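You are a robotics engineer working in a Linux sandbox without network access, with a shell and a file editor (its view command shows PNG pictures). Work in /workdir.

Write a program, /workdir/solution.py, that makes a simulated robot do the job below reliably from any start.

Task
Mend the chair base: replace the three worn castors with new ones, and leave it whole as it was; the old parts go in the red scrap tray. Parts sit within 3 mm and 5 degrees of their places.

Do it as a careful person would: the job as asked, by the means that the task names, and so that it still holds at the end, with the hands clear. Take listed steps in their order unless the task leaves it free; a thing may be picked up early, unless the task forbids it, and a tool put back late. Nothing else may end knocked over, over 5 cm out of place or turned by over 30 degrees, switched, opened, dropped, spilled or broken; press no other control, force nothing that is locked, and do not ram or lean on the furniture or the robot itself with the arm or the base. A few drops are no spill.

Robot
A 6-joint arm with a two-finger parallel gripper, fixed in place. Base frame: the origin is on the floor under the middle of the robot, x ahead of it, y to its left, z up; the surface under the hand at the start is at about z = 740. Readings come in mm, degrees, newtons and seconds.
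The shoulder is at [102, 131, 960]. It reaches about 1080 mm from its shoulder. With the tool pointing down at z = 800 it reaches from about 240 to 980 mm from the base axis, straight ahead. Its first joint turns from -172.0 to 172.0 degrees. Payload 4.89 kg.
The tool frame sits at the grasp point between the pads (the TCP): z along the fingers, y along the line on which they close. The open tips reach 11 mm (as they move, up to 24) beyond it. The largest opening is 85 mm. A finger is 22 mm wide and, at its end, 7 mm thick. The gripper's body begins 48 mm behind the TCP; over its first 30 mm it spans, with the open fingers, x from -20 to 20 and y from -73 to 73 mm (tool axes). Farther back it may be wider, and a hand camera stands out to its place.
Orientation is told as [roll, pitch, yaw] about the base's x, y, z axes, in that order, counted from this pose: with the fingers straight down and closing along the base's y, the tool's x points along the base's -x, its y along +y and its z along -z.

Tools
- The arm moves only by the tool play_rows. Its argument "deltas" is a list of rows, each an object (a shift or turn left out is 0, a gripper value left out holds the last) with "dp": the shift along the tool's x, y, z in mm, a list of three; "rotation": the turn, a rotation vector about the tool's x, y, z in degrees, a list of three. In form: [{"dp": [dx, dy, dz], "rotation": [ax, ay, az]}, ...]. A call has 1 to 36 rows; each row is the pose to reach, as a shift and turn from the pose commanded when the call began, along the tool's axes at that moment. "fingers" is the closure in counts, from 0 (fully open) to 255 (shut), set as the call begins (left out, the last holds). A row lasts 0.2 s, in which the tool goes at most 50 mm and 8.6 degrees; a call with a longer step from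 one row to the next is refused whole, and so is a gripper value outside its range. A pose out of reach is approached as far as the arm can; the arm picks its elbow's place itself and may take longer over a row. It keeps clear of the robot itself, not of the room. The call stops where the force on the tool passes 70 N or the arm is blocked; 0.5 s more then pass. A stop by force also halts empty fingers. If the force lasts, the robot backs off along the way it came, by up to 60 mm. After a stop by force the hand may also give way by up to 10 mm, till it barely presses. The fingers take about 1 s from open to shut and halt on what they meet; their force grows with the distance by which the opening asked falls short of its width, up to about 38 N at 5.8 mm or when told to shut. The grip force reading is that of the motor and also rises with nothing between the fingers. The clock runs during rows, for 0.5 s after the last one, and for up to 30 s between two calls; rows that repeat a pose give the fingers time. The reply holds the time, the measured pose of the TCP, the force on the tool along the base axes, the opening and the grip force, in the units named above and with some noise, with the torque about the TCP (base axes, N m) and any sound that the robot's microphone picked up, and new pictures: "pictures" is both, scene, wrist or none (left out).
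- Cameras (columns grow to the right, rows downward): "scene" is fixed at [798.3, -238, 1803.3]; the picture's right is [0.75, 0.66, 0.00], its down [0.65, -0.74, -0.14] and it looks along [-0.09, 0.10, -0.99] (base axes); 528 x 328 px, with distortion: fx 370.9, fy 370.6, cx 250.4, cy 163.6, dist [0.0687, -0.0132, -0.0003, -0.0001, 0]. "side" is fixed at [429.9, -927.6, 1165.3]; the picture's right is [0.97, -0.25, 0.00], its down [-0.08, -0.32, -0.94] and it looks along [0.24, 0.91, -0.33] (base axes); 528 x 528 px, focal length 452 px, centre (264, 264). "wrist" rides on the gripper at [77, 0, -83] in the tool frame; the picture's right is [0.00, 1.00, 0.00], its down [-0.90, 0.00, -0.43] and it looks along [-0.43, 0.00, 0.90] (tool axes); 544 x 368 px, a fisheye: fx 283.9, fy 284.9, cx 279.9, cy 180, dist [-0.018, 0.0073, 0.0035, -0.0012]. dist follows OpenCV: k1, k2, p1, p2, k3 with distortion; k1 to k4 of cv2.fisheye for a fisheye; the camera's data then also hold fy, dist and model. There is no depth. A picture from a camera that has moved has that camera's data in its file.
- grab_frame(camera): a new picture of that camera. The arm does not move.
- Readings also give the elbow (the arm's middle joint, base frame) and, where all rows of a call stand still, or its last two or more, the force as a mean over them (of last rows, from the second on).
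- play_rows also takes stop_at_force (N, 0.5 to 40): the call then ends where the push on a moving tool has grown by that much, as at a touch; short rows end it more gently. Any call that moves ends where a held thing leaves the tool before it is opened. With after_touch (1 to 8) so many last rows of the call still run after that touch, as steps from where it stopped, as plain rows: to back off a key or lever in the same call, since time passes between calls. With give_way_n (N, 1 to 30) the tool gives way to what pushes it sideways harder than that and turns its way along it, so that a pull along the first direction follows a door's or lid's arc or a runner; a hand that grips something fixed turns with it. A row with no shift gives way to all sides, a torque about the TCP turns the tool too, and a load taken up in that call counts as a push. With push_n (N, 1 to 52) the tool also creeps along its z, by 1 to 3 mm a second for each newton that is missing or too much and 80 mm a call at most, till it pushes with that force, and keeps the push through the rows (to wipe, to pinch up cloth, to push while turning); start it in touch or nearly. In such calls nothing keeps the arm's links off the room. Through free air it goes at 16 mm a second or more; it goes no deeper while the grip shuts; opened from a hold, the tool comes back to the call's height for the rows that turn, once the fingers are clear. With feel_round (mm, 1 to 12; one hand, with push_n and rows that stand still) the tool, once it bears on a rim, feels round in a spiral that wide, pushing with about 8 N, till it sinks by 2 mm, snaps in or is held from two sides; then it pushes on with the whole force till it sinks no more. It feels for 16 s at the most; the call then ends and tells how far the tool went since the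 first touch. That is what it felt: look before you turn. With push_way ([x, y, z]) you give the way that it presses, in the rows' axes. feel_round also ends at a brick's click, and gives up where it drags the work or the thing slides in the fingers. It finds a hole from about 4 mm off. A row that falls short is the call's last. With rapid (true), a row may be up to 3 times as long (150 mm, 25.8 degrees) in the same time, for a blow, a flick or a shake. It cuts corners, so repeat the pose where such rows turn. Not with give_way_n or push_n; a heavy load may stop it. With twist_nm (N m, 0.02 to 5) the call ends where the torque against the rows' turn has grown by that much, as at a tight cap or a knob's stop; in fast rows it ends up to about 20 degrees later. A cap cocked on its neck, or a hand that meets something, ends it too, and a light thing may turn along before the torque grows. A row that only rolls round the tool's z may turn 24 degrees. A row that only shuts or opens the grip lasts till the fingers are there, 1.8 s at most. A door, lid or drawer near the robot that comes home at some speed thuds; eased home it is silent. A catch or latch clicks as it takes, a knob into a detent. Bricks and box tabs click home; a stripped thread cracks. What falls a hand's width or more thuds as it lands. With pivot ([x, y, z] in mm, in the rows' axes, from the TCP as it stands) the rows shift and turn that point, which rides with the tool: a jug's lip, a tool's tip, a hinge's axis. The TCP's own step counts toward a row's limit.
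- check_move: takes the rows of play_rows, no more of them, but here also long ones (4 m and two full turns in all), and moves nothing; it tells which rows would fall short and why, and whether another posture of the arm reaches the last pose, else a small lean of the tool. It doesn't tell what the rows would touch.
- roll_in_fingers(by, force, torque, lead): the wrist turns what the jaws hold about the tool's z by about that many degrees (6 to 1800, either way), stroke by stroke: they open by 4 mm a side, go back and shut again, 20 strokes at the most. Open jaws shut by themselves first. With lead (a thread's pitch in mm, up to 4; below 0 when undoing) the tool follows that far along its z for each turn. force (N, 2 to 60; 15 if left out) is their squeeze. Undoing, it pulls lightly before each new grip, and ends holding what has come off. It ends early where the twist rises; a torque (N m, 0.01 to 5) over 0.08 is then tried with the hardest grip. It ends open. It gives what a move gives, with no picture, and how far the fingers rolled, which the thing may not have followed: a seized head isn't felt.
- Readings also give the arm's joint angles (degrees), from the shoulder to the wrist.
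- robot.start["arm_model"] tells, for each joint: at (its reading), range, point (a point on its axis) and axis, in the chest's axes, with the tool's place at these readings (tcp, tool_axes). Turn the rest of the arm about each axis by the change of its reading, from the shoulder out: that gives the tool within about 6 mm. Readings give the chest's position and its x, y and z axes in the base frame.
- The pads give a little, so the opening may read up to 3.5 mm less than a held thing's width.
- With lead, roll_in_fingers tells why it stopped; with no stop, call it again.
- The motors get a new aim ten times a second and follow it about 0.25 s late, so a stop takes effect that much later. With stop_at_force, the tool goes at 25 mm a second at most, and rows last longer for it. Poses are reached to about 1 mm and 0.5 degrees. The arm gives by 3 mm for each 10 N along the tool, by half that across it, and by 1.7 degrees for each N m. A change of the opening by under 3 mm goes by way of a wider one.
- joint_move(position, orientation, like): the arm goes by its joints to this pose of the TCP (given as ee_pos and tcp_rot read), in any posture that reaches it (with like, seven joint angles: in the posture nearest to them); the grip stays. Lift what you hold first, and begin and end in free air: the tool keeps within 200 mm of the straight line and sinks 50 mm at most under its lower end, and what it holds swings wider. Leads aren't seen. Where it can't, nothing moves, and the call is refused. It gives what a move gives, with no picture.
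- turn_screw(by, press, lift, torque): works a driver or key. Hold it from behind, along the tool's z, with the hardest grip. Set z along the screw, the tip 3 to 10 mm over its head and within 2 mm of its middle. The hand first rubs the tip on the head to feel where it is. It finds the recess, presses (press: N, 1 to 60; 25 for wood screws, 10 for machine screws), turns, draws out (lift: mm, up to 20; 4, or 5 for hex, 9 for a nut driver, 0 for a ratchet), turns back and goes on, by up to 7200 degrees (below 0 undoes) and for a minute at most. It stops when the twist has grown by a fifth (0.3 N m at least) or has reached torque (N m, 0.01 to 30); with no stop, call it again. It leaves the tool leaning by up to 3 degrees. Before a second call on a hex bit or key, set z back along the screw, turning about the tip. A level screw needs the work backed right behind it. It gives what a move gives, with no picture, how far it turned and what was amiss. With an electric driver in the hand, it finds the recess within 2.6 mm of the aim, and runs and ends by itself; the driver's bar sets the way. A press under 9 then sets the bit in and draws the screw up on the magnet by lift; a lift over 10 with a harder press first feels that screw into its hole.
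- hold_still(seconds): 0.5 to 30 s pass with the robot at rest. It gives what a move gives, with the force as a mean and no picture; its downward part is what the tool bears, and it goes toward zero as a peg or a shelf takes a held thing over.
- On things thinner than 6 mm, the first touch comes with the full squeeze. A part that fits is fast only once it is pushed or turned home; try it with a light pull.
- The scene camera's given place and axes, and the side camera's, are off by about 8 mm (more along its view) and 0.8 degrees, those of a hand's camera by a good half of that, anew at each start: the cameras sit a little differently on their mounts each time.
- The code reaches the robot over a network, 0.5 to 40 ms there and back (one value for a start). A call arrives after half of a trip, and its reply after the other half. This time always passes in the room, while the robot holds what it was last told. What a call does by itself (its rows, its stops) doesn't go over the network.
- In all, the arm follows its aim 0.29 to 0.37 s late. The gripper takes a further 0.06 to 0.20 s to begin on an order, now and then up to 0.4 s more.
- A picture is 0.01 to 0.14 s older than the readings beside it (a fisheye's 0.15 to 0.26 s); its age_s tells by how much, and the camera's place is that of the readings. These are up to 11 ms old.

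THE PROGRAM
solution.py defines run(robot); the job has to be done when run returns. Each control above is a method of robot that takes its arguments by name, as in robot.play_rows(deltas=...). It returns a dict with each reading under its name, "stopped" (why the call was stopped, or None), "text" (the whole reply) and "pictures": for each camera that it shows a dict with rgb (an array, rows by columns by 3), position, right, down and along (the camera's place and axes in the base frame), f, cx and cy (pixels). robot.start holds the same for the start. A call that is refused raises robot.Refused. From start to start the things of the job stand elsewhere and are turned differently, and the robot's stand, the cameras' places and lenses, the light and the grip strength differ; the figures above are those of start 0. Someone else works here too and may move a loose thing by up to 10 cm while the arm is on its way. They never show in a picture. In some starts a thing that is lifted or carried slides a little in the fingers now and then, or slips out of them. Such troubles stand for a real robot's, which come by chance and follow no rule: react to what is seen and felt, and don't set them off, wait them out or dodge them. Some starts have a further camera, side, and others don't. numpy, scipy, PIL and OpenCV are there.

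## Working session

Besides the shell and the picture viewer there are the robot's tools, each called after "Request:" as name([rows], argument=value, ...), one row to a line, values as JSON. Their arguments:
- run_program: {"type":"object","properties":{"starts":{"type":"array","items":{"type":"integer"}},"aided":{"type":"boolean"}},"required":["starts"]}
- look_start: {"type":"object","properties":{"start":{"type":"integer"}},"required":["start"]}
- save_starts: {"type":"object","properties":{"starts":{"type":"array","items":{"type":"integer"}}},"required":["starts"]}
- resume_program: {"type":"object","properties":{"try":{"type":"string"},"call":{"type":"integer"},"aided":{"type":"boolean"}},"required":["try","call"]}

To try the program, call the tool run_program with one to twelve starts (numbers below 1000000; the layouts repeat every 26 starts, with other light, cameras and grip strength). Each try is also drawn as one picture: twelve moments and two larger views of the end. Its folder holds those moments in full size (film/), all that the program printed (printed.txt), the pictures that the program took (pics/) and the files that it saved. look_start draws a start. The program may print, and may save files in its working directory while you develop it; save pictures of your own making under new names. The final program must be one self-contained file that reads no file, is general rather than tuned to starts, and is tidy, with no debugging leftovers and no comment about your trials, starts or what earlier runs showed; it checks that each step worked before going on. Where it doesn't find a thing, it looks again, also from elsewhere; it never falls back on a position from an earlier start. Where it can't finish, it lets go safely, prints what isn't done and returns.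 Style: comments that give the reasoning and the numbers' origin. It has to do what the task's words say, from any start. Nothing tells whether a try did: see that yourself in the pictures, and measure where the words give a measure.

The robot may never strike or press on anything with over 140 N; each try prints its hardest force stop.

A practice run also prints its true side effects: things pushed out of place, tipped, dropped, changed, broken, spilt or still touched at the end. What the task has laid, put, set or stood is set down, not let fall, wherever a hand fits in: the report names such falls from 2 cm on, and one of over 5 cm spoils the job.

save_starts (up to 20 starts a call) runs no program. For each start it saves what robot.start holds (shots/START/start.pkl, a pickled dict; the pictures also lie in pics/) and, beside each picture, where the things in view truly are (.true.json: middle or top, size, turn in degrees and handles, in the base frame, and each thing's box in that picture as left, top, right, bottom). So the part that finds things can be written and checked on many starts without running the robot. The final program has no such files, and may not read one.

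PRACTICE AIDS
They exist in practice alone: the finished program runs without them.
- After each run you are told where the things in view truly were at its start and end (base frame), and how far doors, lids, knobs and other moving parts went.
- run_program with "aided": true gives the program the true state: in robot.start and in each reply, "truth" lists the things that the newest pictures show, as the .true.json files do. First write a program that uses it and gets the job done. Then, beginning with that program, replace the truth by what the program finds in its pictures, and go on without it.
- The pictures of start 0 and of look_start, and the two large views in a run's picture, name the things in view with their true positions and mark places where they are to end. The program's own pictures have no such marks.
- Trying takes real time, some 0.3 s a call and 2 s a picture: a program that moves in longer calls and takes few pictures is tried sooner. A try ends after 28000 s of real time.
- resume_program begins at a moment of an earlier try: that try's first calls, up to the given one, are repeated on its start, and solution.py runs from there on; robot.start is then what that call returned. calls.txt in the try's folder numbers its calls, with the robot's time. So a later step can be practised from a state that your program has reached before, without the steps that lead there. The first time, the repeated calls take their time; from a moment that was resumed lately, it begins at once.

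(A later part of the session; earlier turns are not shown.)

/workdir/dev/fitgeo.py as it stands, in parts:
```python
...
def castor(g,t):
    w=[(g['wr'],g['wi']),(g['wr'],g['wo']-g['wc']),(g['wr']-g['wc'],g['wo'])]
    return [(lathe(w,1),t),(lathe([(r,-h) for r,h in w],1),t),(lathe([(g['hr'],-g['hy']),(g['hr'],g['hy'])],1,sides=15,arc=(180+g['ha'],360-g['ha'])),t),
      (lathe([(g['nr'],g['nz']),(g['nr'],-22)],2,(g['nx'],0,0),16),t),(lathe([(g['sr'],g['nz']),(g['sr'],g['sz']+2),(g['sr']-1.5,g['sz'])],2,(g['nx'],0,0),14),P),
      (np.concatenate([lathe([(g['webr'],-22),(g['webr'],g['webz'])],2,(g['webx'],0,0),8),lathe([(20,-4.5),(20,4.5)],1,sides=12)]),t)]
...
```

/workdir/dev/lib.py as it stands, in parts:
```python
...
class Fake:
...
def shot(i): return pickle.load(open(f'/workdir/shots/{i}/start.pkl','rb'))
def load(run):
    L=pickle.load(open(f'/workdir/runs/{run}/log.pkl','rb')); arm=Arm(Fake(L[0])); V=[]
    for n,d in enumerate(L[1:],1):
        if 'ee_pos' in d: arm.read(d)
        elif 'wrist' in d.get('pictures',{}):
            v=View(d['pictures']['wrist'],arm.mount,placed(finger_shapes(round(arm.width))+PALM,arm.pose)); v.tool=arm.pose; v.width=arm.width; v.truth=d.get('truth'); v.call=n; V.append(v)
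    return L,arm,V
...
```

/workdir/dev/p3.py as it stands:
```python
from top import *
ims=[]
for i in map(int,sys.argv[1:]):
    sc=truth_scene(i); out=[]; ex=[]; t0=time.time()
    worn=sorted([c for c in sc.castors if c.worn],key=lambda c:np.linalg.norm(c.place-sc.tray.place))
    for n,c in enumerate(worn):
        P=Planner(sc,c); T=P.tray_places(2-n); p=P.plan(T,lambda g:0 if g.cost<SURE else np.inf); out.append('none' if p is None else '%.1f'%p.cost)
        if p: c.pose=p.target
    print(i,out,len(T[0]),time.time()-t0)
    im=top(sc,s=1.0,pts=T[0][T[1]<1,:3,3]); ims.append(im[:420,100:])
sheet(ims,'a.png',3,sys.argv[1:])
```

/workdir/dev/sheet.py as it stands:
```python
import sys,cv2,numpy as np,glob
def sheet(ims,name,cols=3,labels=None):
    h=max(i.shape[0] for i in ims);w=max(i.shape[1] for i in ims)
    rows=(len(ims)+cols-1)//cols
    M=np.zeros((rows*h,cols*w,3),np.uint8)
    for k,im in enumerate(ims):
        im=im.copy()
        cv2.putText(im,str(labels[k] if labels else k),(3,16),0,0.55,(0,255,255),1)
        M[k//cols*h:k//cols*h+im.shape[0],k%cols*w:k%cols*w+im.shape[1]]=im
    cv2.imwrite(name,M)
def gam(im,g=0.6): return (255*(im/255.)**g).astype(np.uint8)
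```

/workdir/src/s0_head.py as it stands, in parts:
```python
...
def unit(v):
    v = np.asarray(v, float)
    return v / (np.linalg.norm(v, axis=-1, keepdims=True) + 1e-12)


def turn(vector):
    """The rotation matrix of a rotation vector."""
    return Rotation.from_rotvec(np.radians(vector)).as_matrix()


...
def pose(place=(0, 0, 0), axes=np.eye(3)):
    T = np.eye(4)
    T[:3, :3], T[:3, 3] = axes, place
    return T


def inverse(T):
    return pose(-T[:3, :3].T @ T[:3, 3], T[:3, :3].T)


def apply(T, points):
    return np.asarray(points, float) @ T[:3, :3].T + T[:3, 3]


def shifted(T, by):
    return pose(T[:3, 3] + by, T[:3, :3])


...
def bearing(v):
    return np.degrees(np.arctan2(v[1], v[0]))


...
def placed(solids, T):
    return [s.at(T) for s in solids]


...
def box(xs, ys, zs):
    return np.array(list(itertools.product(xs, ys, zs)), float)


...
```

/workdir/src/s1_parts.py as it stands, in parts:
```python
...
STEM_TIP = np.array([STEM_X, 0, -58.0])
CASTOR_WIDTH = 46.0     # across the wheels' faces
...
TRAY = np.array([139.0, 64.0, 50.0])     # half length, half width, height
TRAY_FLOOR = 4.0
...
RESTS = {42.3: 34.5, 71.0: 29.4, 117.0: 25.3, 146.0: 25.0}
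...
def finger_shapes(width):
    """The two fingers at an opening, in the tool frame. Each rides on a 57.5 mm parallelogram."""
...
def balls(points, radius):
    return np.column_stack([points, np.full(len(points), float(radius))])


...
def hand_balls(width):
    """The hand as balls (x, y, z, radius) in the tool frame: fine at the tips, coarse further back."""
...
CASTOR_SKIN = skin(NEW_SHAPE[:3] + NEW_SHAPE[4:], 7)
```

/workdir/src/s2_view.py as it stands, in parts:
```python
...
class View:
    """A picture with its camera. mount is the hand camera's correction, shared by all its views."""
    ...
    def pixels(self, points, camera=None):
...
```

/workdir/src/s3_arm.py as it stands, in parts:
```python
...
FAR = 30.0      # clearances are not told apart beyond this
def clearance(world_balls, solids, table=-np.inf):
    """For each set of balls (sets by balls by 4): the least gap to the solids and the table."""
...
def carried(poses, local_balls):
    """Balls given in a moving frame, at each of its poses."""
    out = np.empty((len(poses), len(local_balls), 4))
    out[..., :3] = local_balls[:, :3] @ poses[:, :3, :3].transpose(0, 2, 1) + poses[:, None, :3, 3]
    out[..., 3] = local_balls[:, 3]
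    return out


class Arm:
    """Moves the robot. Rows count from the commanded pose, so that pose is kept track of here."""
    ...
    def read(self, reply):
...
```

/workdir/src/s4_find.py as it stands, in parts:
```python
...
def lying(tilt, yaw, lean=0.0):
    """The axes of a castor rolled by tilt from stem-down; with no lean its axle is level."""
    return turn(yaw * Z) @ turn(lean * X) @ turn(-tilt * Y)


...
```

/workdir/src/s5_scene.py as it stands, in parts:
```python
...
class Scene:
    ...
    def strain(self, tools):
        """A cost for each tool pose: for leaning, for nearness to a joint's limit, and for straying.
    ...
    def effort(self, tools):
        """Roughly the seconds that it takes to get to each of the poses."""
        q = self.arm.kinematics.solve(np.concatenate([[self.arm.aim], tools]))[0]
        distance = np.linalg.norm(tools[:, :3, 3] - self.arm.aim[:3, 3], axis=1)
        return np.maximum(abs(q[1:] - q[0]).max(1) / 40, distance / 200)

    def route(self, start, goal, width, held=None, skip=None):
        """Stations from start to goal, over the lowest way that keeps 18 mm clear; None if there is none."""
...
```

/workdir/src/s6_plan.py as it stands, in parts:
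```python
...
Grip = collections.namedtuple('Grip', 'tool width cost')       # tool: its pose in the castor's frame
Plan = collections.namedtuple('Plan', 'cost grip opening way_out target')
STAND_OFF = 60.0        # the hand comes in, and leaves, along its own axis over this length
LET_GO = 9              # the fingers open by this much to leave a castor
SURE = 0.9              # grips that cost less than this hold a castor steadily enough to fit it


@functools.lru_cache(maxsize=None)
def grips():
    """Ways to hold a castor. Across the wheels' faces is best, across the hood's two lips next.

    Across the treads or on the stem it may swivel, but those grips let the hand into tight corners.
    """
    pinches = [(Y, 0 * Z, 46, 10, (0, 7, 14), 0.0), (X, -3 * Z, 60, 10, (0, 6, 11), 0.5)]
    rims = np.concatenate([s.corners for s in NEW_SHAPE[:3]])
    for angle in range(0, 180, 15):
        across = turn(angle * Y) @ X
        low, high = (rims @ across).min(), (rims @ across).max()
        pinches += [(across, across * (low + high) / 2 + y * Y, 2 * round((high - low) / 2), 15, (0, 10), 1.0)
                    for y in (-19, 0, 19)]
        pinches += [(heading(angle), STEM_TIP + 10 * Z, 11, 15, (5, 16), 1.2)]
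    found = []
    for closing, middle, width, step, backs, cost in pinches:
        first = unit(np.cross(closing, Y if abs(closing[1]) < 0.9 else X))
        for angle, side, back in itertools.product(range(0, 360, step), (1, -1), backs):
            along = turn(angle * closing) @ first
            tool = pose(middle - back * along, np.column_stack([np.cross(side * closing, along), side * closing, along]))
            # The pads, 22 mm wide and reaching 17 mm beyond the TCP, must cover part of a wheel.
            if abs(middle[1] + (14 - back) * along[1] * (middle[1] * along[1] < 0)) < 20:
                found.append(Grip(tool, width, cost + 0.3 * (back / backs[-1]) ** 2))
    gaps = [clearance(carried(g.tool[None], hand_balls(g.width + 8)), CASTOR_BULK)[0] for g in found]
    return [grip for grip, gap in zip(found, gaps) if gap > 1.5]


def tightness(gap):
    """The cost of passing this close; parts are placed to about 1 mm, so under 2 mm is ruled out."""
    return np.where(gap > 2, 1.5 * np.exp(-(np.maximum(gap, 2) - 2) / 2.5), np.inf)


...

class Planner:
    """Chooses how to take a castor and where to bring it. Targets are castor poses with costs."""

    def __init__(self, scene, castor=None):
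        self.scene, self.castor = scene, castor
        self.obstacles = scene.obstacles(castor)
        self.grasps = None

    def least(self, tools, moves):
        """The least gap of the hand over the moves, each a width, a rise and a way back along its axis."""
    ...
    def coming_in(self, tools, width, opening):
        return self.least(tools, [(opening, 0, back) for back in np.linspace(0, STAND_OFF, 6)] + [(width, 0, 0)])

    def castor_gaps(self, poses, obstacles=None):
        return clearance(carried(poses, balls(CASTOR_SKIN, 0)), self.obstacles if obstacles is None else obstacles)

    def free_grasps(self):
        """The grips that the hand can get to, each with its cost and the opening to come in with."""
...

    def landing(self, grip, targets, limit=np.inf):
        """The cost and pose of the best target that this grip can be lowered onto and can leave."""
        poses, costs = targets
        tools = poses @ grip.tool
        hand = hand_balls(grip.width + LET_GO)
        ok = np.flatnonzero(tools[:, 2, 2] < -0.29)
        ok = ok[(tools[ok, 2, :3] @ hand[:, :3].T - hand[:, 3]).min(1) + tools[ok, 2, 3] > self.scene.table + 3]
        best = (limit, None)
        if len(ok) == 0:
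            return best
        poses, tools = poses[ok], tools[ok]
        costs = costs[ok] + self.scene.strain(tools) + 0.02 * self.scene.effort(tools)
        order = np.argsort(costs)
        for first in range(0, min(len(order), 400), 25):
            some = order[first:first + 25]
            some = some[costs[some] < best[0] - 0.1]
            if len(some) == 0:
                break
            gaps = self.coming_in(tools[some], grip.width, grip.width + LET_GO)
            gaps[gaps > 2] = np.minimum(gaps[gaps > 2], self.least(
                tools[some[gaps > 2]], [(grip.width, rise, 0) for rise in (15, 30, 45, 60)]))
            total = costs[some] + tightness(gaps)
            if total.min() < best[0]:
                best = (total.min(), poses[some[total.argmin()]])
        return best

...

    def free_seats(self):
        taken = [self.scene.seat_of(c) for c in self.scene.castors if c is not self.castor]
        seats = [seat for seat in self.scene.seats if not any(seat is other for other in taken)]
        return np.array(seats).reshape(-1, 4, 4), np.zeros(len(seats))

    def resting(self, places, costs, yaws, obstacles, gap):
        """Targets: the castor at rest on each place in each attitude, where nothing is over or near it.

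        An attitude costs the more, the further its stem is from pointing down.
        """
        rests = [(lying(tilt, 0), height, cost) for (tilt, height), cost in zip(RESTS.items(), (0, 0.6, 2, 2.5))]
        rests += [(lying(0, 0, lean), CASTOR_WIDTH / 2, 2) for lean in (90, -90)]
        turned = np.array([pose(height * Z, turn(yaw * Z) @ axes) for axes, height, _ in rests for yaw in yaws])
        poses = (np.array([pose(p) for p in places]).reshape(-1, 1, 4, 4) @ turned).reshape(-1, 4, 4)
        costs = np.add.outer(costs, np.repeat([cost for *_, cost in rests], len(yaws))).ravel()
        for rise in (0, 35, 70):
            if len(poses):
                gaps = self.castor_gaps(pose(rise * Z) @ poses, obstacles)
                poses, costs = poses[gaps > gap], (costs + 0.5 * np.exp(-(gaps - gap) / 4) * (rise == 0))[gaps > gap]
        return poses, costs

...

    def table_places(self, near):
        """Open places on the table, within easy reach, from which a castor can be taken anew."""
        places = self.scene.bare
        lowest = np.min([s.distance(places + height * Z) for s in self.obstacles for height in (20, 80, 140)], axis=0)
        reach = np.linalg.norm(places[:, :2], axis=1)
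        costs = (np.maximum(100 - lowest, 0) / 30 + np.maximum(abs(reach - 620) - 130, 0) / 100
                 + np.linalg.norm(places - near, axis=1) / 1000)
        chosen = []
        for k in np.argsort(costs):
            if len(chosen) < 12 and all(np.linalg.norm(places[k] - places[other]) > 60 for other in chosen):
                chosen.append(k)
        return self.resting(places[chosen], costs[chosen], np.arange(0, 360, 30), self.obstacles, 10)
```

View /workdir/start0/pics/000_scene.png

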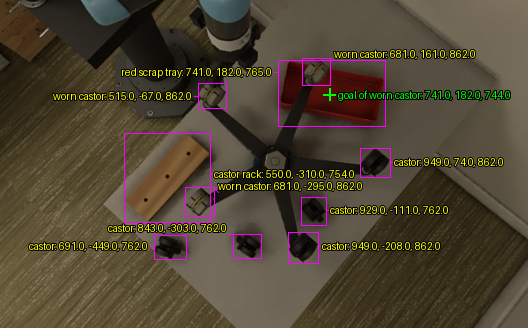

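View /workdir/start0/pics/000_side.png

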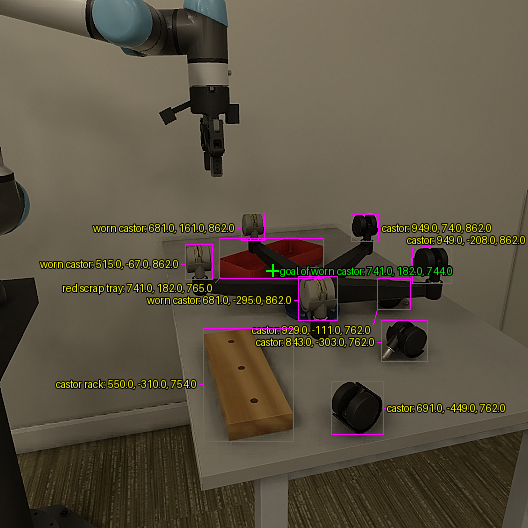

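```bash
cd /workdir && df -h . | tail -1 && python - <<'E'
import re
p='src/s6_plan.py'; s=open(p).read()
a=s.index("    def resting(self"); b=s.index("    def table_places")
s=s[:a]+'''    def resting(self, places, costs, yaws, rests, obstacles, gap):
        """Targets: the castor at rest on each place in each attitude, where nothing is over or near it."""
        turned = np.array([pose(height * Z, turn(yaw * Z) @ axes) for axes, height, _ in rests for yaw in yaws])
        poses = (np.array([pose(p) for p in places]).reshape(-1, 1, 4, 4) @ turned).reshape(-1, 4, 4)
        costs = np.add.outer(costs, np.repeat([cost for *_, cost in rests], len(yaws))).ravel()
        for rise in (0, 35, 70):
            if len(poses):
                gaps = self.castor_gaps(pose(rise * Z) @ poses, obstacles)
                poses, costs = poses[gaps > gap], (costs + 0.5 * np.exp(-(gaps - gap) / 4) * (rise == 0))[gaps > gap]
        return poses, costs

    def tray_places(self, to_come):
        """Places in the tray. While more castors are to come, those that leave them most choice cost least."""
        tray = self.scene.tray
        places = box(np.arange(-108, 109, 9), np.arange(-30, 31, 10), [TRAY_FLOOR])
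        # Its own floor is no obstacle to what rests on it.
        obstacles = [s for s in self.obstacles if s.high[2] > self.scene.table + TRAY_FLOOR + 1]
        poses, costs = self.resting(apply(tray.pose, places), np.zeros(len(places)),
                                    bearing(tray.pose[:3, 0]) + np.arange(0, 360, 30), LYING[:1], obstacles, 2.5)
        if to_come == 0 or len(poses) == 0:
            return poses, costs
        ease = np.zeros(len(poses))
        for lean, side in itertools.product((-20, -45, -70), (0, 180)):
            tools = poses @ pose(axes=turn(lean * -Y) @ turn(side * Z) @ Arm.DOWN) @ pose(-14 * Z)
            cost = self.scene.strain(tools)
            todo = np.flatnonzero(np.exp(-cost) > 2 * ease)
            if len(todo):
                gaps = self.least(tools[todo], [(CASTOR_WIDTH + LET_GO, rise, 0) for rise in (0, 30, 60)])
                ease[todo] = np.maximum(ease[todo], np.exp(-costs[todo] - cost[todo] - tightness(gaps)))
        poses, costs, ease = poses[ease > 0.02], costs[ease > 0.02], ease[ease > 0.02]
        # then[i, j] weighs place j once i is taken; the sum over all sequels measures the choice left.
        then = fits_beside(poses) * ease
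        choice = then.sum(1) if to_come == 1 else ((then @ then.T) * then).sum(1)
        return poses, costs - 0.5 * np.log((choice + 1e-4) / (choice.max(initial=0) + 1e-4))

'''+s[b:]
s=s.replace("np.arange(0, 360, 30), self.obstacles, 10)","np.arange(0, 360, 30), LYING, self.obstacles, 10)")
s=s.replace('''class Planner:''','''def fits_beside(poses):
    """For each pair of castors resting stem-down: whether the second, with the fingers, clears the first.

    Seen from above, a castor is a 60 x 46 mm block with a stem that reaches 56 mm from the axle.
    """
    ahead = unit(poses[:, :3, 0] * (1, 1, 0))[:, :2]
    axes = np.stack([ahead, ahead[:, ::-1] * (-1, 1)], 1)
    rim = np.concatenate([box((-30, -10, 10, 30), (-23, 0, 23), [0]), box((43, 56), (-6, 6), [0]),
                          box((-11, 11), (-41, 41), [0])])[:, :2]
    points = rim @ axes + poses[:, None, :2, 3]
    clear = np.zeros((len(poses), len(poses)), np.float32)
    for k, T in enumerate(poses):
        local = (points - T[:2, 3]) @ axes[k].T
        gaps = np.minimum((abs(local) - (30, 23)).max(-1), (abs(local - (40, 0)) - (16, 10)).max(-1))
        clear[k] = gaps.min(1) > 4
    return clear


class Planner:''')
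s=s.replace('''SURE = 0.9              # grips that cost less than this hold a castor steadily enough to fit it
''','''SURE = 0.9              # grips that cost less than this hold a castor steadily enough to fit it
# Ways to lay a castor down: axes, height, and a cost that grows as the stem points less downwards.
LYING = ([(lying(tilt, 0), height, cost) for (tilt, height), cost in zip(RESTS.items(), (0, 0.6, 2, 2.5))]
         + [(lying(0, 0, lean), CASTOR_WIDTH / 2, 2) for lean in (90, -90)])
''')
open(p,'w').write(s)
E
cd dev && python - <<'E'
from lib import *
T=pose(34.5*Z,lying(42.3,0)); print(apply(T,STEM_TIP), apply(T,CASTOR_SKIN).min(0), apply(T,CASTOR_SKIN).max(0))
for lean in (-20,-45,-70): print(lean,(T@pose(axes=turn(lean*-Y)@Arm.DOWN))[:3,2])
E
time python p3.py 0 16 20 22 24 3
```

```text
/dev/vda        252G  1.7G   80G   2% /
[52.35  0.    3.72] [-24.77 -23.2    1.56] [55.   23.2  59.27]
-20 [ 0.38  0.   -0.93]
-45 [-0.05  0.   -1.  ]
-70 [-0.46  0.   -0.89]
0 ['0.9', '1.0', '0.6'] 61 16.76491951942444
16 ['0.8', '0.9', '0.7'] 27 14.244633674621582
20 ['0.9', '0.3', '0.4'] 152 12.058134078979492
22 ['0.3', 'none', 'none'] 15 9.162591934204102
24 ['0.3', '0.5', 'none'] 8 15.862645626068115
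3 ['0.6', '0.3', '0.3'] 253 20.154537200927734
real	1m32.800s
user	1m45.349s
sys	0m20.949s
```

View /workdir/dev/a.png

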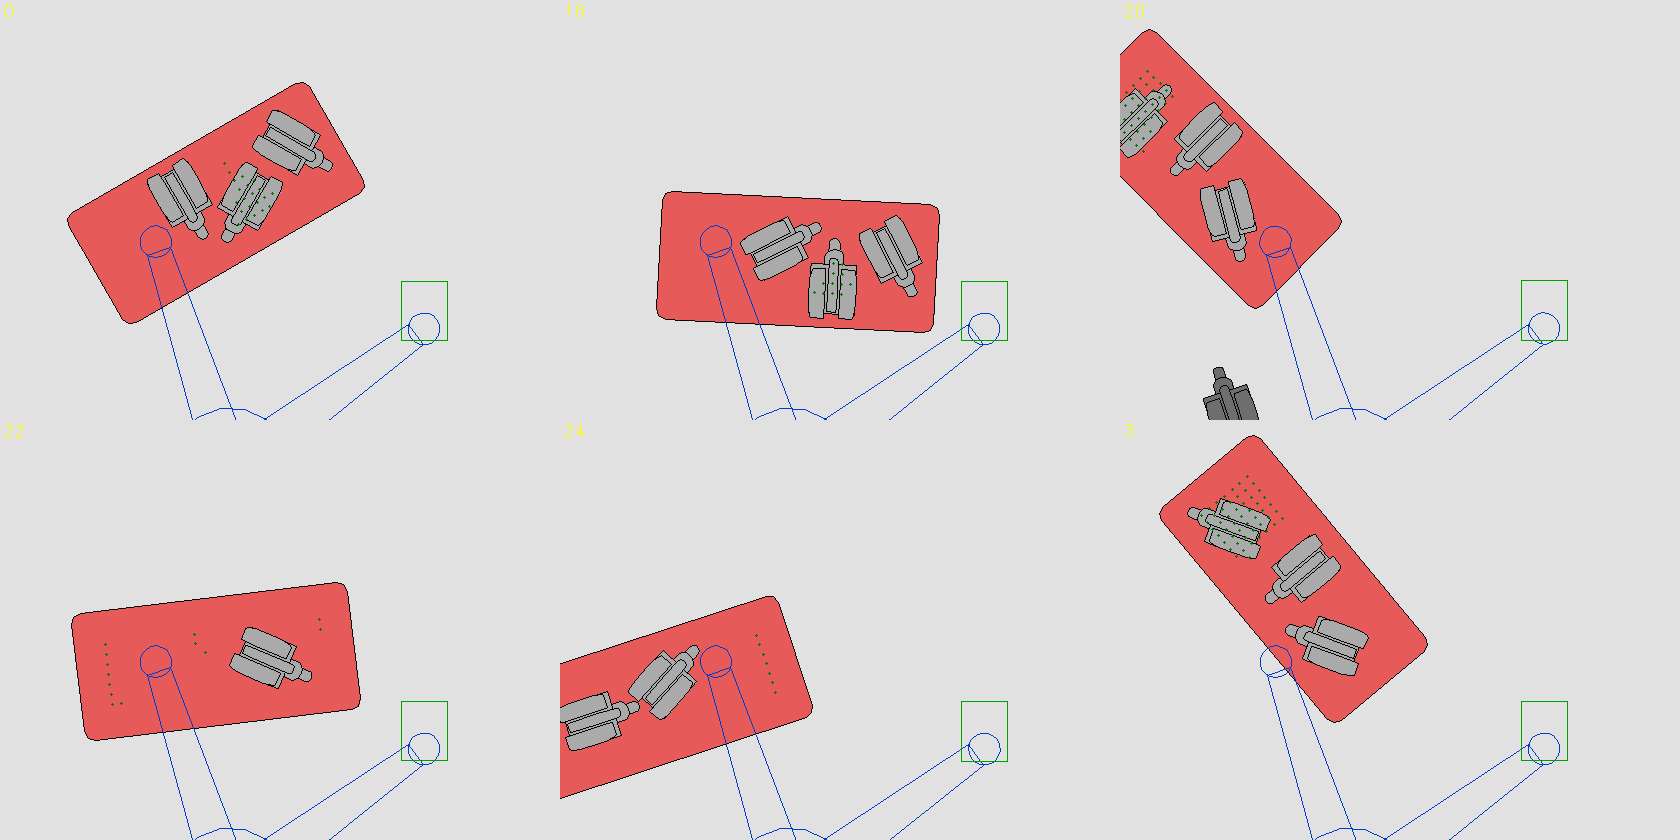

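```bash
cd /workdir/dev && cat sheet.py && python - <<'E'
from lib import *
L,arm,V=load('005_start0')
print(len(L),len(V),[round(v.width) for v in V])
s=shot(0); arm=Arm(Fake(s)); v=View(s['pictures']['wrist'])
ims=[]
for v,T,w in [(v,arm.pose,85)]+[(u,u.tool,round(u.width)) for u in V if 40<u.width<70][:3]:
    im=cv2.resize(gam(np.asarray(v.lens['rgb'])[:,:,::-1]),None,fx=1.7,fy=1.7,interpolation=cv2.INTER_CUBIC)
    for so in placed(finger_shapes(w)[:2],T):
        h=cv2.convexHull(((v.pixels(so.corners)+.5)*1.7).astype(np.int32)); cv2.polylines(im,[h],True,(0,255,0),1)
    ims.append(im)
sheet(ims,'a.png',2,range(4))
E
```

```text
import sys,cv2,numpy as np,glob
def sheet(ims,name,cols=3,labels=None):
    h=max(i.shape[0] for i in ims);w=max(i.shape[1] for i in ims)
    rows=(len(ims)+cols-1)//cols
    M=np.zeros((rows*h,cols*w,3),np.uint8)
    for k,im in enumerate(ims):
        im=im.copy()
        cv2.putText(im,str(labels[k] if labels else k),(3,16),0,0.55,(0,255,255),1)
        M[k//cols*h:k//cols*h+im.shape[0],k%cols*w:k%cols*w+im.shape[1]]=im
    cv2.imwrite(name,M)
def gam(im,g=0.6): return (255*(im/255.)**g).astype(np.uint8)
57 6 [46, 46, 46, 46, 46, 85]
```

View /workdir/dev/a.png

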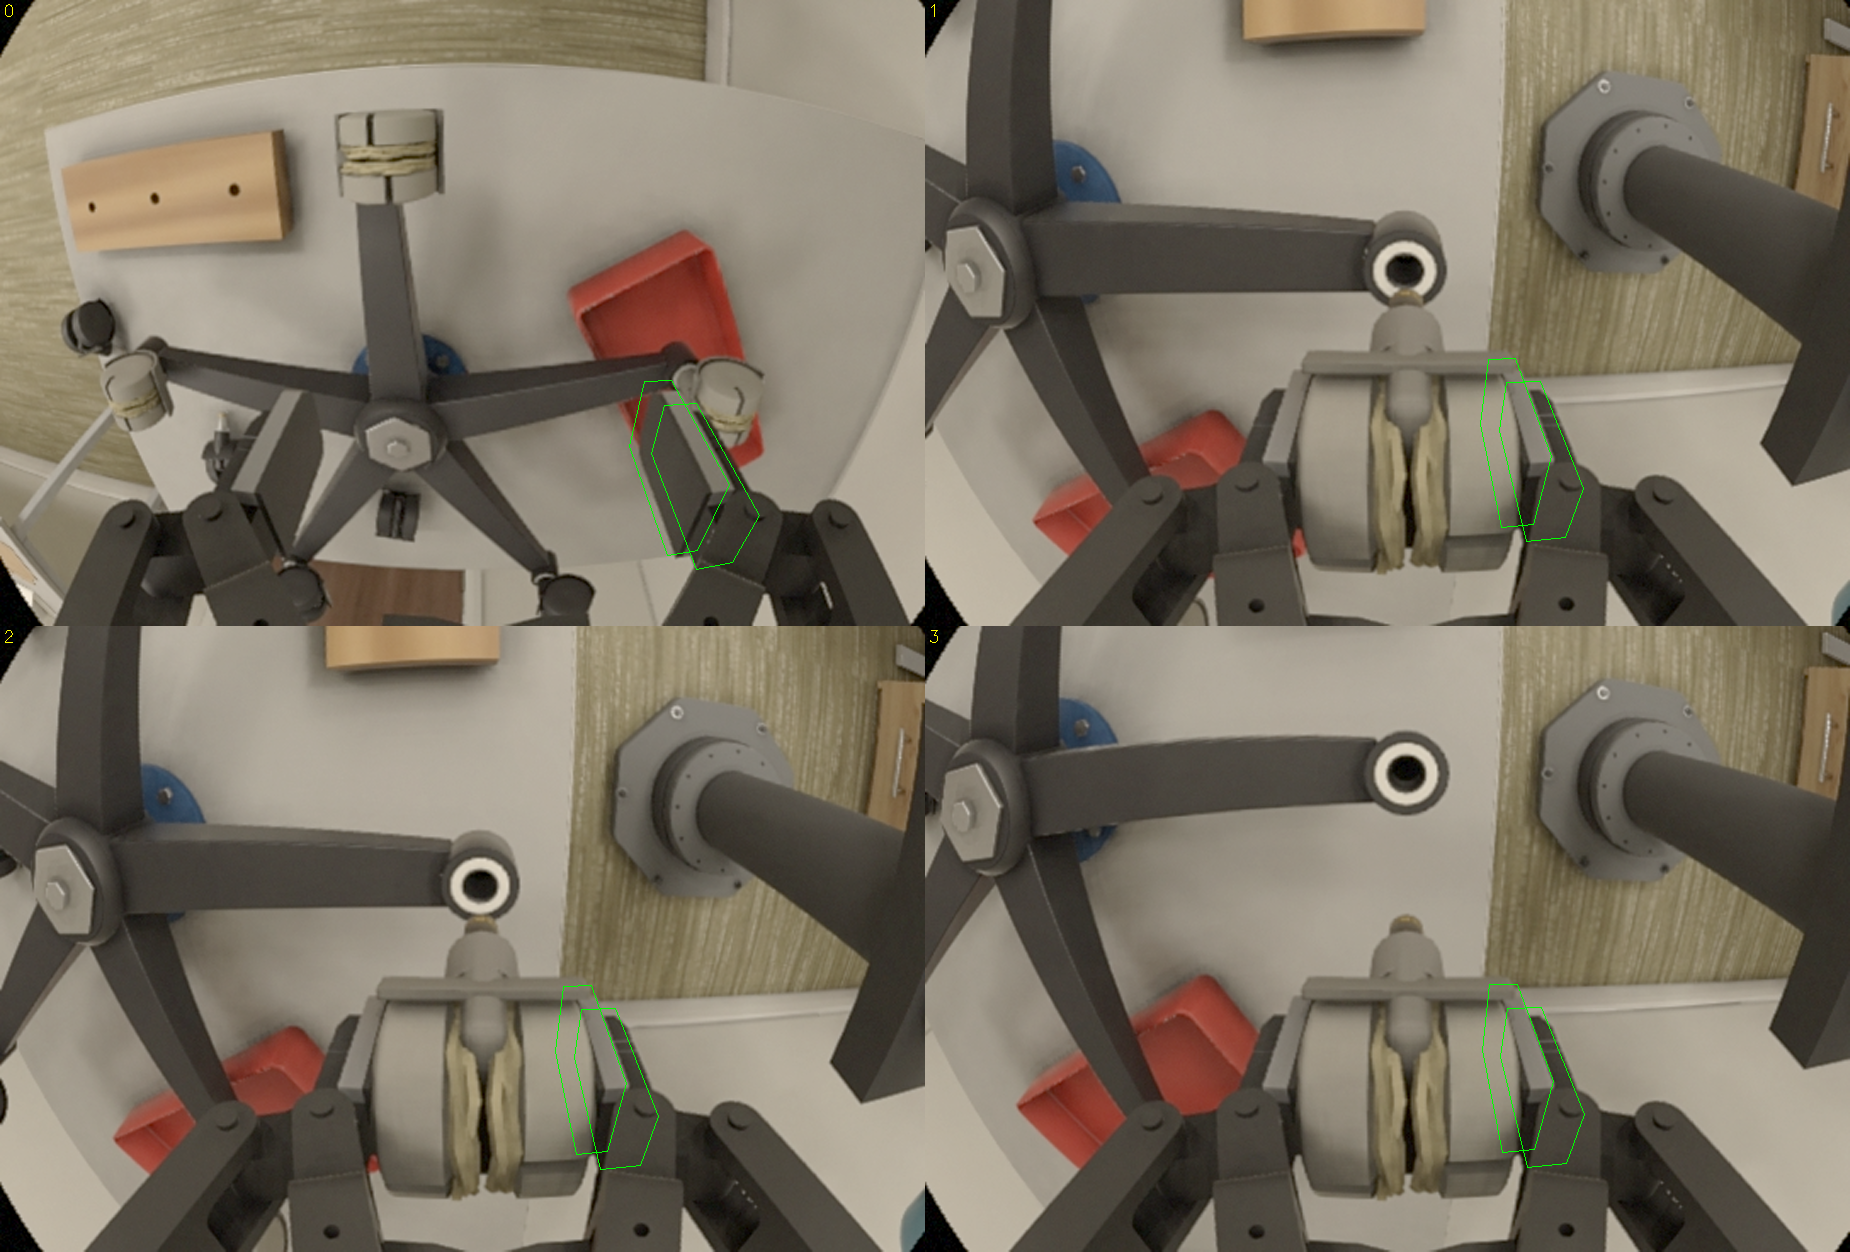

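```bash
cd /workdir && python - <<'E'
p='src/s6_plan.py'; s=open(p).read()
s=s.replace("'cost grip opening way_out target'","'cost grip opening way_out target way_in'")
s=s.replace("LET_GO = 9 ","LET_GO = 8 ")
s=s.replace("(Y, 0 * Z, 46, 10, (0, 7, 14), 0.0), (X, -3 * Z, 60, 10, (0, 6, 11), 0.5)","(Y, 0 * Z, 46, 10, (0, 7, 14, 21), 0.0), (X, -3 * Z, 60, 10, (0, 6, 11), 0.55)")
s=s.replace("cost + 0.3 * (back / backs[-1]) ** 2","cost + 0.3 * (back / 14) ** 2")
a=s.index("    def landing(self"); b=s.index("    def free_seats")
s=s[:a]+'''    def setting_down(self, poses, grip):
        """For each target: the least gap in bringing the castor there and leaving, and the way it comes from.

        It comes straight down, or else along the hand's own axis, which gets it under a leg.
        """
        tools = poses @ grip.tool
        gaps = self.coming_in(tools, grip.width, grip.width + LET_GO)
        ways = np.tile(Z, (len(poses), 1))
        ok = np.flatnonzero(gaps > 2)
        if len(ok):
            down = self.least(tools[ok], [(grip.width, rise, 0) for rise in (15, 30, 45, 60)])
            slant = np.full(len(ok), FAR)
            for far in (20, 40, 60):
                down = np.minimum(down, 2 + self.castor_gaps(pose((far + 10) * Z) @ poses[ok]))
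                slant = np.minimum(slant, self.castor_gaps(tools[ok] @ pose(-far * Z) @ inverse(grip.tool), True))
            # A stem has to go in upright.
            slanted = (slant > down) & (down < np.minimum(gaps[ok], 6)) & (poses[ok, 2, 2] < 0.99)
            gaps[ok] = np.minimum(gaps[ok], np.where(slanted, slant, down))
            ways[ok[slanted]] = -tools[ok[slanted], :3, 2]
        return gaps, ways

    def landing(self, grip, targets, limit=np.inf):
        """The cost, pose and way in of the best target that this grip can bring a castor to."""
        poses, costs = targets
        tools = poses @ grip.tool
        hand = hand_balls(grip.width + LET_GO)
        ok = np.flatnonzero(tools[:, 2, 2] < -0.29)
        ok = ok[(tools[ok, 2, :3] @ hand[:, :3].T - hand[:, 3]).min(1) + tools[ok, 2, 3] > self.scene.table + 3]
        best = (limit, None, None)
        if len(ok) == 0:
            return best
        poses, tools = poses[ok], tools[ok]
        costs = costs[ok] + self.scene.strain(tools) + 0.02 * self.scene.effort(tools)
        order = np.argsort(costs)
        for first in range(0, min(len(order), 400), 25):
            some = order[first:first + 25]
            some = some[costs[some] < best[0] - 0.1]
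            if len(some) == 0:
                break
            gaps, ways = self.setting_down(poses[some], grip)
            total = costs[some] + tightness(gaps)
            if total.min() < best[0]:
                best = (total.min(), poses[some[total.argmin()]], ways[total.argmin()])
        return best

    def plan(self, targets, extra=lambda grip: 0.0):
        """The cheapest grasp from which the castor gets to one of the targets; None if there is none."""
        options = [(cost + extra(grip), grip, opening) for cost, grip, opening in self.free_grasps()]
        best = Plan(np.inf, None, None, None, None, None)
        for count, (cost, grip, opening) in enumerate(sorted(options, key=lambda option: option[0])):
            # The longer the search has gone on, the more a further option has to promise.
            if cost + targets[1].min(initial=np.inf) >= best.cost - 0.01 * count:
                break
            more, target, way_in = self.landing(grip, targets, best.cost - cost)
            way_out = None if target is None else self.way_out(self.castor.pose @ grip.tool, grip)
            if way_out and self.scene.route(way_out[-1], shifted(target, HOVER * way_in) @ grip.tool, grip.width,
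                                            inverse(grip.tool), self.castor):
                best = Plan(cost + more, grip, opening, way_out, target, way_in)
        return best if best.grip else None

'''+s[b:]
s=s.replace("LET_GO = 8 ","HOVER = 50.0            # a carried castor pauses this far short of its place\nLET_GO = 8 ")
s=s.replace('''    def castor_gaps(self, poses, obstacles=None):
        return clearance(carried(poses, balls(CASTOR_SKIN, 0)), self.obstacles if obstacles is None else obstacles)
''','''    def castor_gaps(self, poses, but_floor=False):
        """The castor's gap at each pose. The tray's floor is no obstacle to what is to rest on it."""
        lowest = self.scene.table + TRAY_FLOOR + 1 if but_floor else 0
        return clearance(carried(poses, balls(CASTOR_SKIN, 0)), [s for s in self.obstacles if s.high[2] > lowest])
''')
a=s.index("    def resting(self"); b=s.index("    def table_places")
s=s[:a]+'''    def resting(self, places, costs, yaws, rests, gap):
        """Targets: the castor at rest on each place in each attitude, where nothing is within gap of it."""
        turned = np.array([pose(height * Z, turn(yaw * Z) @ axes) for axes, height, _ in rests for yaw in yaws])
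        poses = (np.array([pose(p) for p in places]).reshape(-1, 1, 4, 4) @ turned).reshape(-1, 4, 4)
        costs = np.add.outer(costs, np.repeat([cost for *_, cost in rests], len(yaws))).ravel()
        gaps = self.castor_gaps(poses, True) - gap
        return poses[gaps > 0], costs[gaps > 0] + 0.5 * np.exp(-gaps[gaps > 0] / 4)

    def tray_places(self, to_come):
        """Places in the tray. While more castors are to come, those that leave them most choice cost least."""
        tray = self.scene.tray
        places = box(np.arange(-102, 103, 8.5), np.arange(-32, 33, 8), [TRAY_FLOOR])
        poses, costs = self.resting(apply(tray.pose, places), np.zeros(len(places)),
                                    bearing(tray.pose[:3, 0]) + np.arange(0, 360, 22.5), LYING[:1], 2.5)
        # How easily the hand gets to each place is judged with a few grips across the faces.
        ease = np.zeros(len(poses))
        for angle, side in itertools.product((40, 20, 0, 70), (0, 180)):
            grip = Grip(pose(axes=turn(angle * Y) @ turn(side * Z) @ Arm.DOWN) @ pose(-21 * Z), 46, 0)
            cost = costs + self.scene.strain(poses @ grip.tool)
            todo = np.flatnonzero(np.exp(-cost) > 2 * ease + 0.01)
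            if len(todo):
                gaps = self.setting_down(poses[todo], grip)[0]
                ease[todo] = np.maximum(ease[todo], np.exp(-cost[todo] - tightness(gaps)))
        poses, costs, ease = poses[ease > 0], costs[ease > 0], ease[ease > 0]
        if to_come == 0:
            return poses, costs
        # then[i, j] weighs place j once i is taken; the sum over all sequels measures the choice left.
        then = fits_beside(poses) * ease
        choice = then.sum(1) if to_come == 1 else ((then @ then.T) * then).sum(1)
        return poses, costs - 0.5 * np.log((choice + 1e-5) / (choice.max(initial=0) + 1e-5))

'''+s[b:]
s=s.replace("LYING, self.obstacles, 10)","LYING, 10)")
open(p,'w').write(s)
E
cd dev && export OMP_NUM_THREADS=1 OPENBLAS_NUM_THREADS=1 && time python p3.py 0 16 20 22 24 3
```

```text
0 ['0.9', '0.5', 'none'] 0 39.73594570159912
16 ['1.2', '1.1', '0.4'] 98 33.35961031913757
20 ['0.9', '0.5', '0.5'] 148 36.487353801727295
22 ['1.3', '1.0', '1.0'] 11 36.35490894317627
24 ['1.3', '1.0', '1.1'] 12 40.29623341560364
3 ['0.6', '0.3', '0.3'] 319 42.74834585189819
real	3m53.658s
user	3m25.657s
sys	0m27.879s
```

View /workdir/dev/a.png

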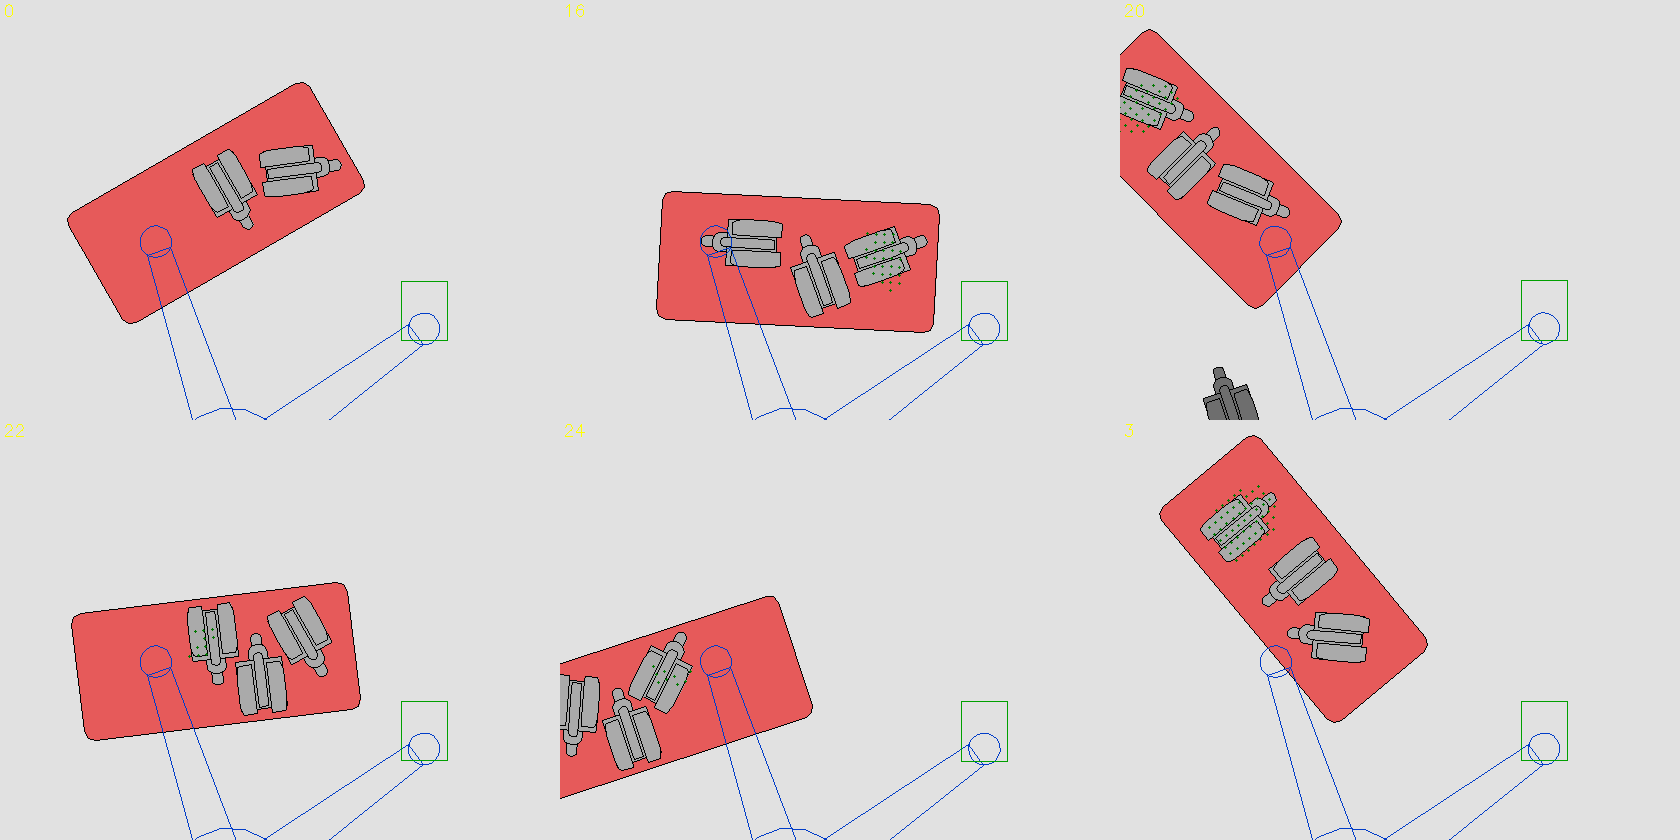

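```bash
cd /workdir && python - <<'E'
p='src/s6_plan.py'; s=open(p).read()
a=s.index("def fits_beside"); b=s.index("class Planner:")
s=s[:a]+'''def fits_after(poses, grip_of, ways):
    """For castors resting in the tray (in its frame): whether the second can be brought in after the first.

    Seen from above, one that lies there is a 55 x 46 mm block, 59 mm high, with a stem that reaches
    55 mm from the axle. It is given 3 mm all round, on a map of 3 mm cells.
    """
    columns, rows = np.arange(-144, 145, 3), np.arange(-69, 70, 3)
    cells = box(columns, rows, [0])
    taken, swept = np.zeros((2, len(poses), len(cells)), np.float32)
    for k, (T, grip, way) in enumerate(zip(poses, grip_of, ways)):
        local = (cells - T[:3, 3]) @ turn(bearing(T[:3, 0]) * Z)
        taken[k] = ((abs(local[:, :2] - (2, 0)) < (30.5, 26)).all(1) | (abs(local[:, :2] - (40, 0)) < (18, 12)).all(1))
        hand = apply(T @ grip.tool, hand_balls(grip.width + LET_GO)[:, :3])
        both = np.concatenate([hand, apply(T, CASTOR_SKIN)])
        points = np.concatenate([both + far * way for far in (0, 15, 30, 45)] + [hand - 15 * (T @ grip.tool)[:3, 2]])
        points = points[(points[:, 2] < TRAY_FLOOR + 61) & (abs(points[:, :2]) < TRAY[:2]).all(1)]
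        column, row = np.round((points[:, :2] - cells[0, :2]) / 3).astype(int).T
        swept[k, column * len(rows) + row] = 1
    return taken @ swept.T == 0


'''+s[b:]
a=s.index("    def tray_places"); b=s.index("    def table_places")
s=s[:a]+'''    def tray_places(self, to_come, raised=0):
        """Places in the tray. While more castors are to come, those that leave them most choice cost least."""
        tray = self.scene.tray
        places = box(np.arange(-102, 103, 8.5), np.arange(-32, 33, 8), [TRAY_FLOOR + raised])
        poses, costs = self.resting(apply(tray.pose, places), np.zeros(len(places)),
                                    bearing(tray.pose[:3, 0]) + np.arange(0, 360, 22.5), LYING[:1], 2.5)
        # How easily the hand gets to each place is judged with a few grips across the faces.
        samples = [Grip(pose(axes=turn(angle * Y) @ turn(side * Z) @ Arm.DOWN) @ pose(-21 * Z), 46, 0)
                   for angle in (40, 20, 0, 70) for side in (0, 180)]
        ease, easiest, ways = np.zeros(len(poses)), np.zeros(len(poses), int), np.zeros((len(poses), 3))
        for k, grip in enumerate(samples):
            cost = costs + self.scene.strain(poses @ grip.tool)
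            todo = np.flatnonzero(np.exp(-cost) > 2 * ease + 0.01)
            if len(todo):
                gaps, way = self.setting_down(poses[todo], grip)
                new = np.exp(-cost[todo] - tightness(gaps))
                better, todo = new > ease[todo], todo[new > ease[todo]]
                ease[todo], easiest[todo], ways[todo] = new[better], k, way[better]
        ok = ease > 0
        if to_come == 0 or not ok.any():
            return poses[ok], costs[ok]
        # then[i, j] weighs place j once i is taken; the sum over all sequels measures the choice left.
        then = ease[ok].astype(np.float32) * fits_after(
            inverse(tray.pose) @ poses[ok], [samples[k] for k in easiest[ok]], ways[ok] @ tray.pose[:3, :3])
        choice = then.sum(1) + 1e-3
        if to_come > 1:
            choice = 1e-3 * choice + ((then @ then.T) * then).sum(1)
        return poses[ok], costs[ok] - 0.5 * np.log(choice / choice.max())

'''+s[b:]
open(p,'w').write(s)
E
cd dev && export OMP_NUM_THREADS=1 OPENBLAS_NUM_THREADS=1 && (python p3.py 0 16 20 22 24 3 > l0 2>&1 &) ; python - <<'E'
from lib import *
L=pickle.load(open('/workdir/runs/005_start0/log.pkl','rb'))
seen=set()
for d in L:
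    k=(tuple(d.keys()),str(d.get('stopped'))[:20])
    if k not in seen: seen.add(k); print(k); print(d['text'][:900]); print('---')
E
```

```text
(('stopped', 'text', 't', 'ee_pos', 'tcp_rot', 'ft_force', 'wrist_torque', 'grip_width', 'grasp_force', 'joint angles', 'elbow', 'chest position', 'chest axes', 'truth', 'pictures', 'arm_model'), 'None')
t: 0.0
ee_pos: [560.2, -19.2, 1047.2]
tcp_rot: [0.0, 0.0, 0.0]
ft_force: [0.5, 0.1, -0.4]
wrist_torque: [-0.03, -0.03, 0.03]
grip_width: 85.3
grasp_force: 0.1
joint angles: [-17.7, 0.3, 0.0, 103.8, 104.1, 90.0, -17.7]
elbow: [64.6, 6.5, 1385.1]
chest position: [0.1, 0.1, 959.9]
chest axes: [[1.0, 0.0, 0.0], [0.0, 1.0, 0.0], [0.0, 0.0, 1.0]]
---
(('stopped', 'text', 't', 'ee_pos', 'tcp_rot', 'ft_force', 'wrist_torque', 'grip_width', 'grasp_force', 'joint angles', 'elbow', "joints allow a turn about the tool's z of", 'chest position', 'chest axes', 'truth', 'pictures'), 'None')
t: 3.5
ee_pos: [514.9, -73.0, 978.0]
tcp_rot: [0.1, 0.0, 90.1]
ft_force: [0.4, -0.2, 0.1]
wrist_torque: [-0.03, 0.03, 0.0]
grip_width: 85.3
grasp_force: 0.1
joint angles: [-26.0, -2.0, 0.0, 116.8, 114.8, 90.1, -116.1]
elbow: [49.1, 16.1, 1384.2]
joints allow a turn about the tool's z of: [290.0, -60.0]
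chest position: [0.1, 0.1, 959.9]
chest axes: [[1.0, 0.0, 0.0], [0.0, 1.0, 0.0], [0.0, 0.0, 1.0]]
---
(('stopped', 'text', 't', 'ee_pos', 'tcp_rot', 'ft_force', 'mean force', 'wrist_torque', 'grip_width', 'grasp_force', 'joint angles', 'elbow', "joints allow a turn about the tool's z of", 'chest position', 'chest axes', 'truth', 'pictures'), 'None')
t: 5.4
ee_pos: [515.7, -73.0, 878.2]
tcp_rot: [0.1, 0.0, 90.1]
ft_force: [-0.2, -0.3, 0.0]
mean force: [0.35, -0.01, -0.12]
wrist_torque: [-0.01, 0.0, 0.01]
grip_width: 85.3
grasp_force: 0.1
joint angles: [-26.0, 6.8, 0.0, 125.1, 131.8, 90.1, -116.0]
elbow: [106.4, -13.1, 1379.7]
joints allow a turn about the tool's z of: [290.0, -60.0]
chest position: [0.1, 0.1, 959.9]
chest axes: [[1.0, 0.0, 0.0], [0.0, 1.0, 0.0], [0.0, 0.0, 1.0]]
---
(('stopped', 'text', 't', 'ee_pos', 'tcp_rot', 'ft_force', 'mean force', 'wrist_torque', 'grip_width', 'grasp_force', 'joint angles', 'elbow', "joints allow a turn about the tool's z of", 'chest position', 'chest axes', 'heard', 'truth', 'pictures'), 'None')
t: 12.3
ee_pos: [514.8, -72.7, 883.7]
tcp_rot: [-0.1, 0.1, 89.8]
ft_force: [0.7, 0.2, -1.0]
mean force: [0.41, -1.16, -0.87]
wrist_torque: [-0.04, -0.01, 0.04]
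grip_width: 45.6
grasp_force: 36.7
joint angles: [-26.0, 6.0, 0.0, 125.0, 131.1, 90.0, -115.8]
elbow: [105.0, -13.5, 1382.0]
joints allow a turn about the tool's z of: [290.0, -60.0]
chest position: [0.1, 0.1, 959.9]
chest axes: [[1.0, 0.0, 0.0], [0.0, 1.0, 0.0], [0.0, 0.0, 1.0]]
heard: pop
---
(('stopped', 'text', 'taken', 'truth', 'pictures'), 'None')
taken
---
```

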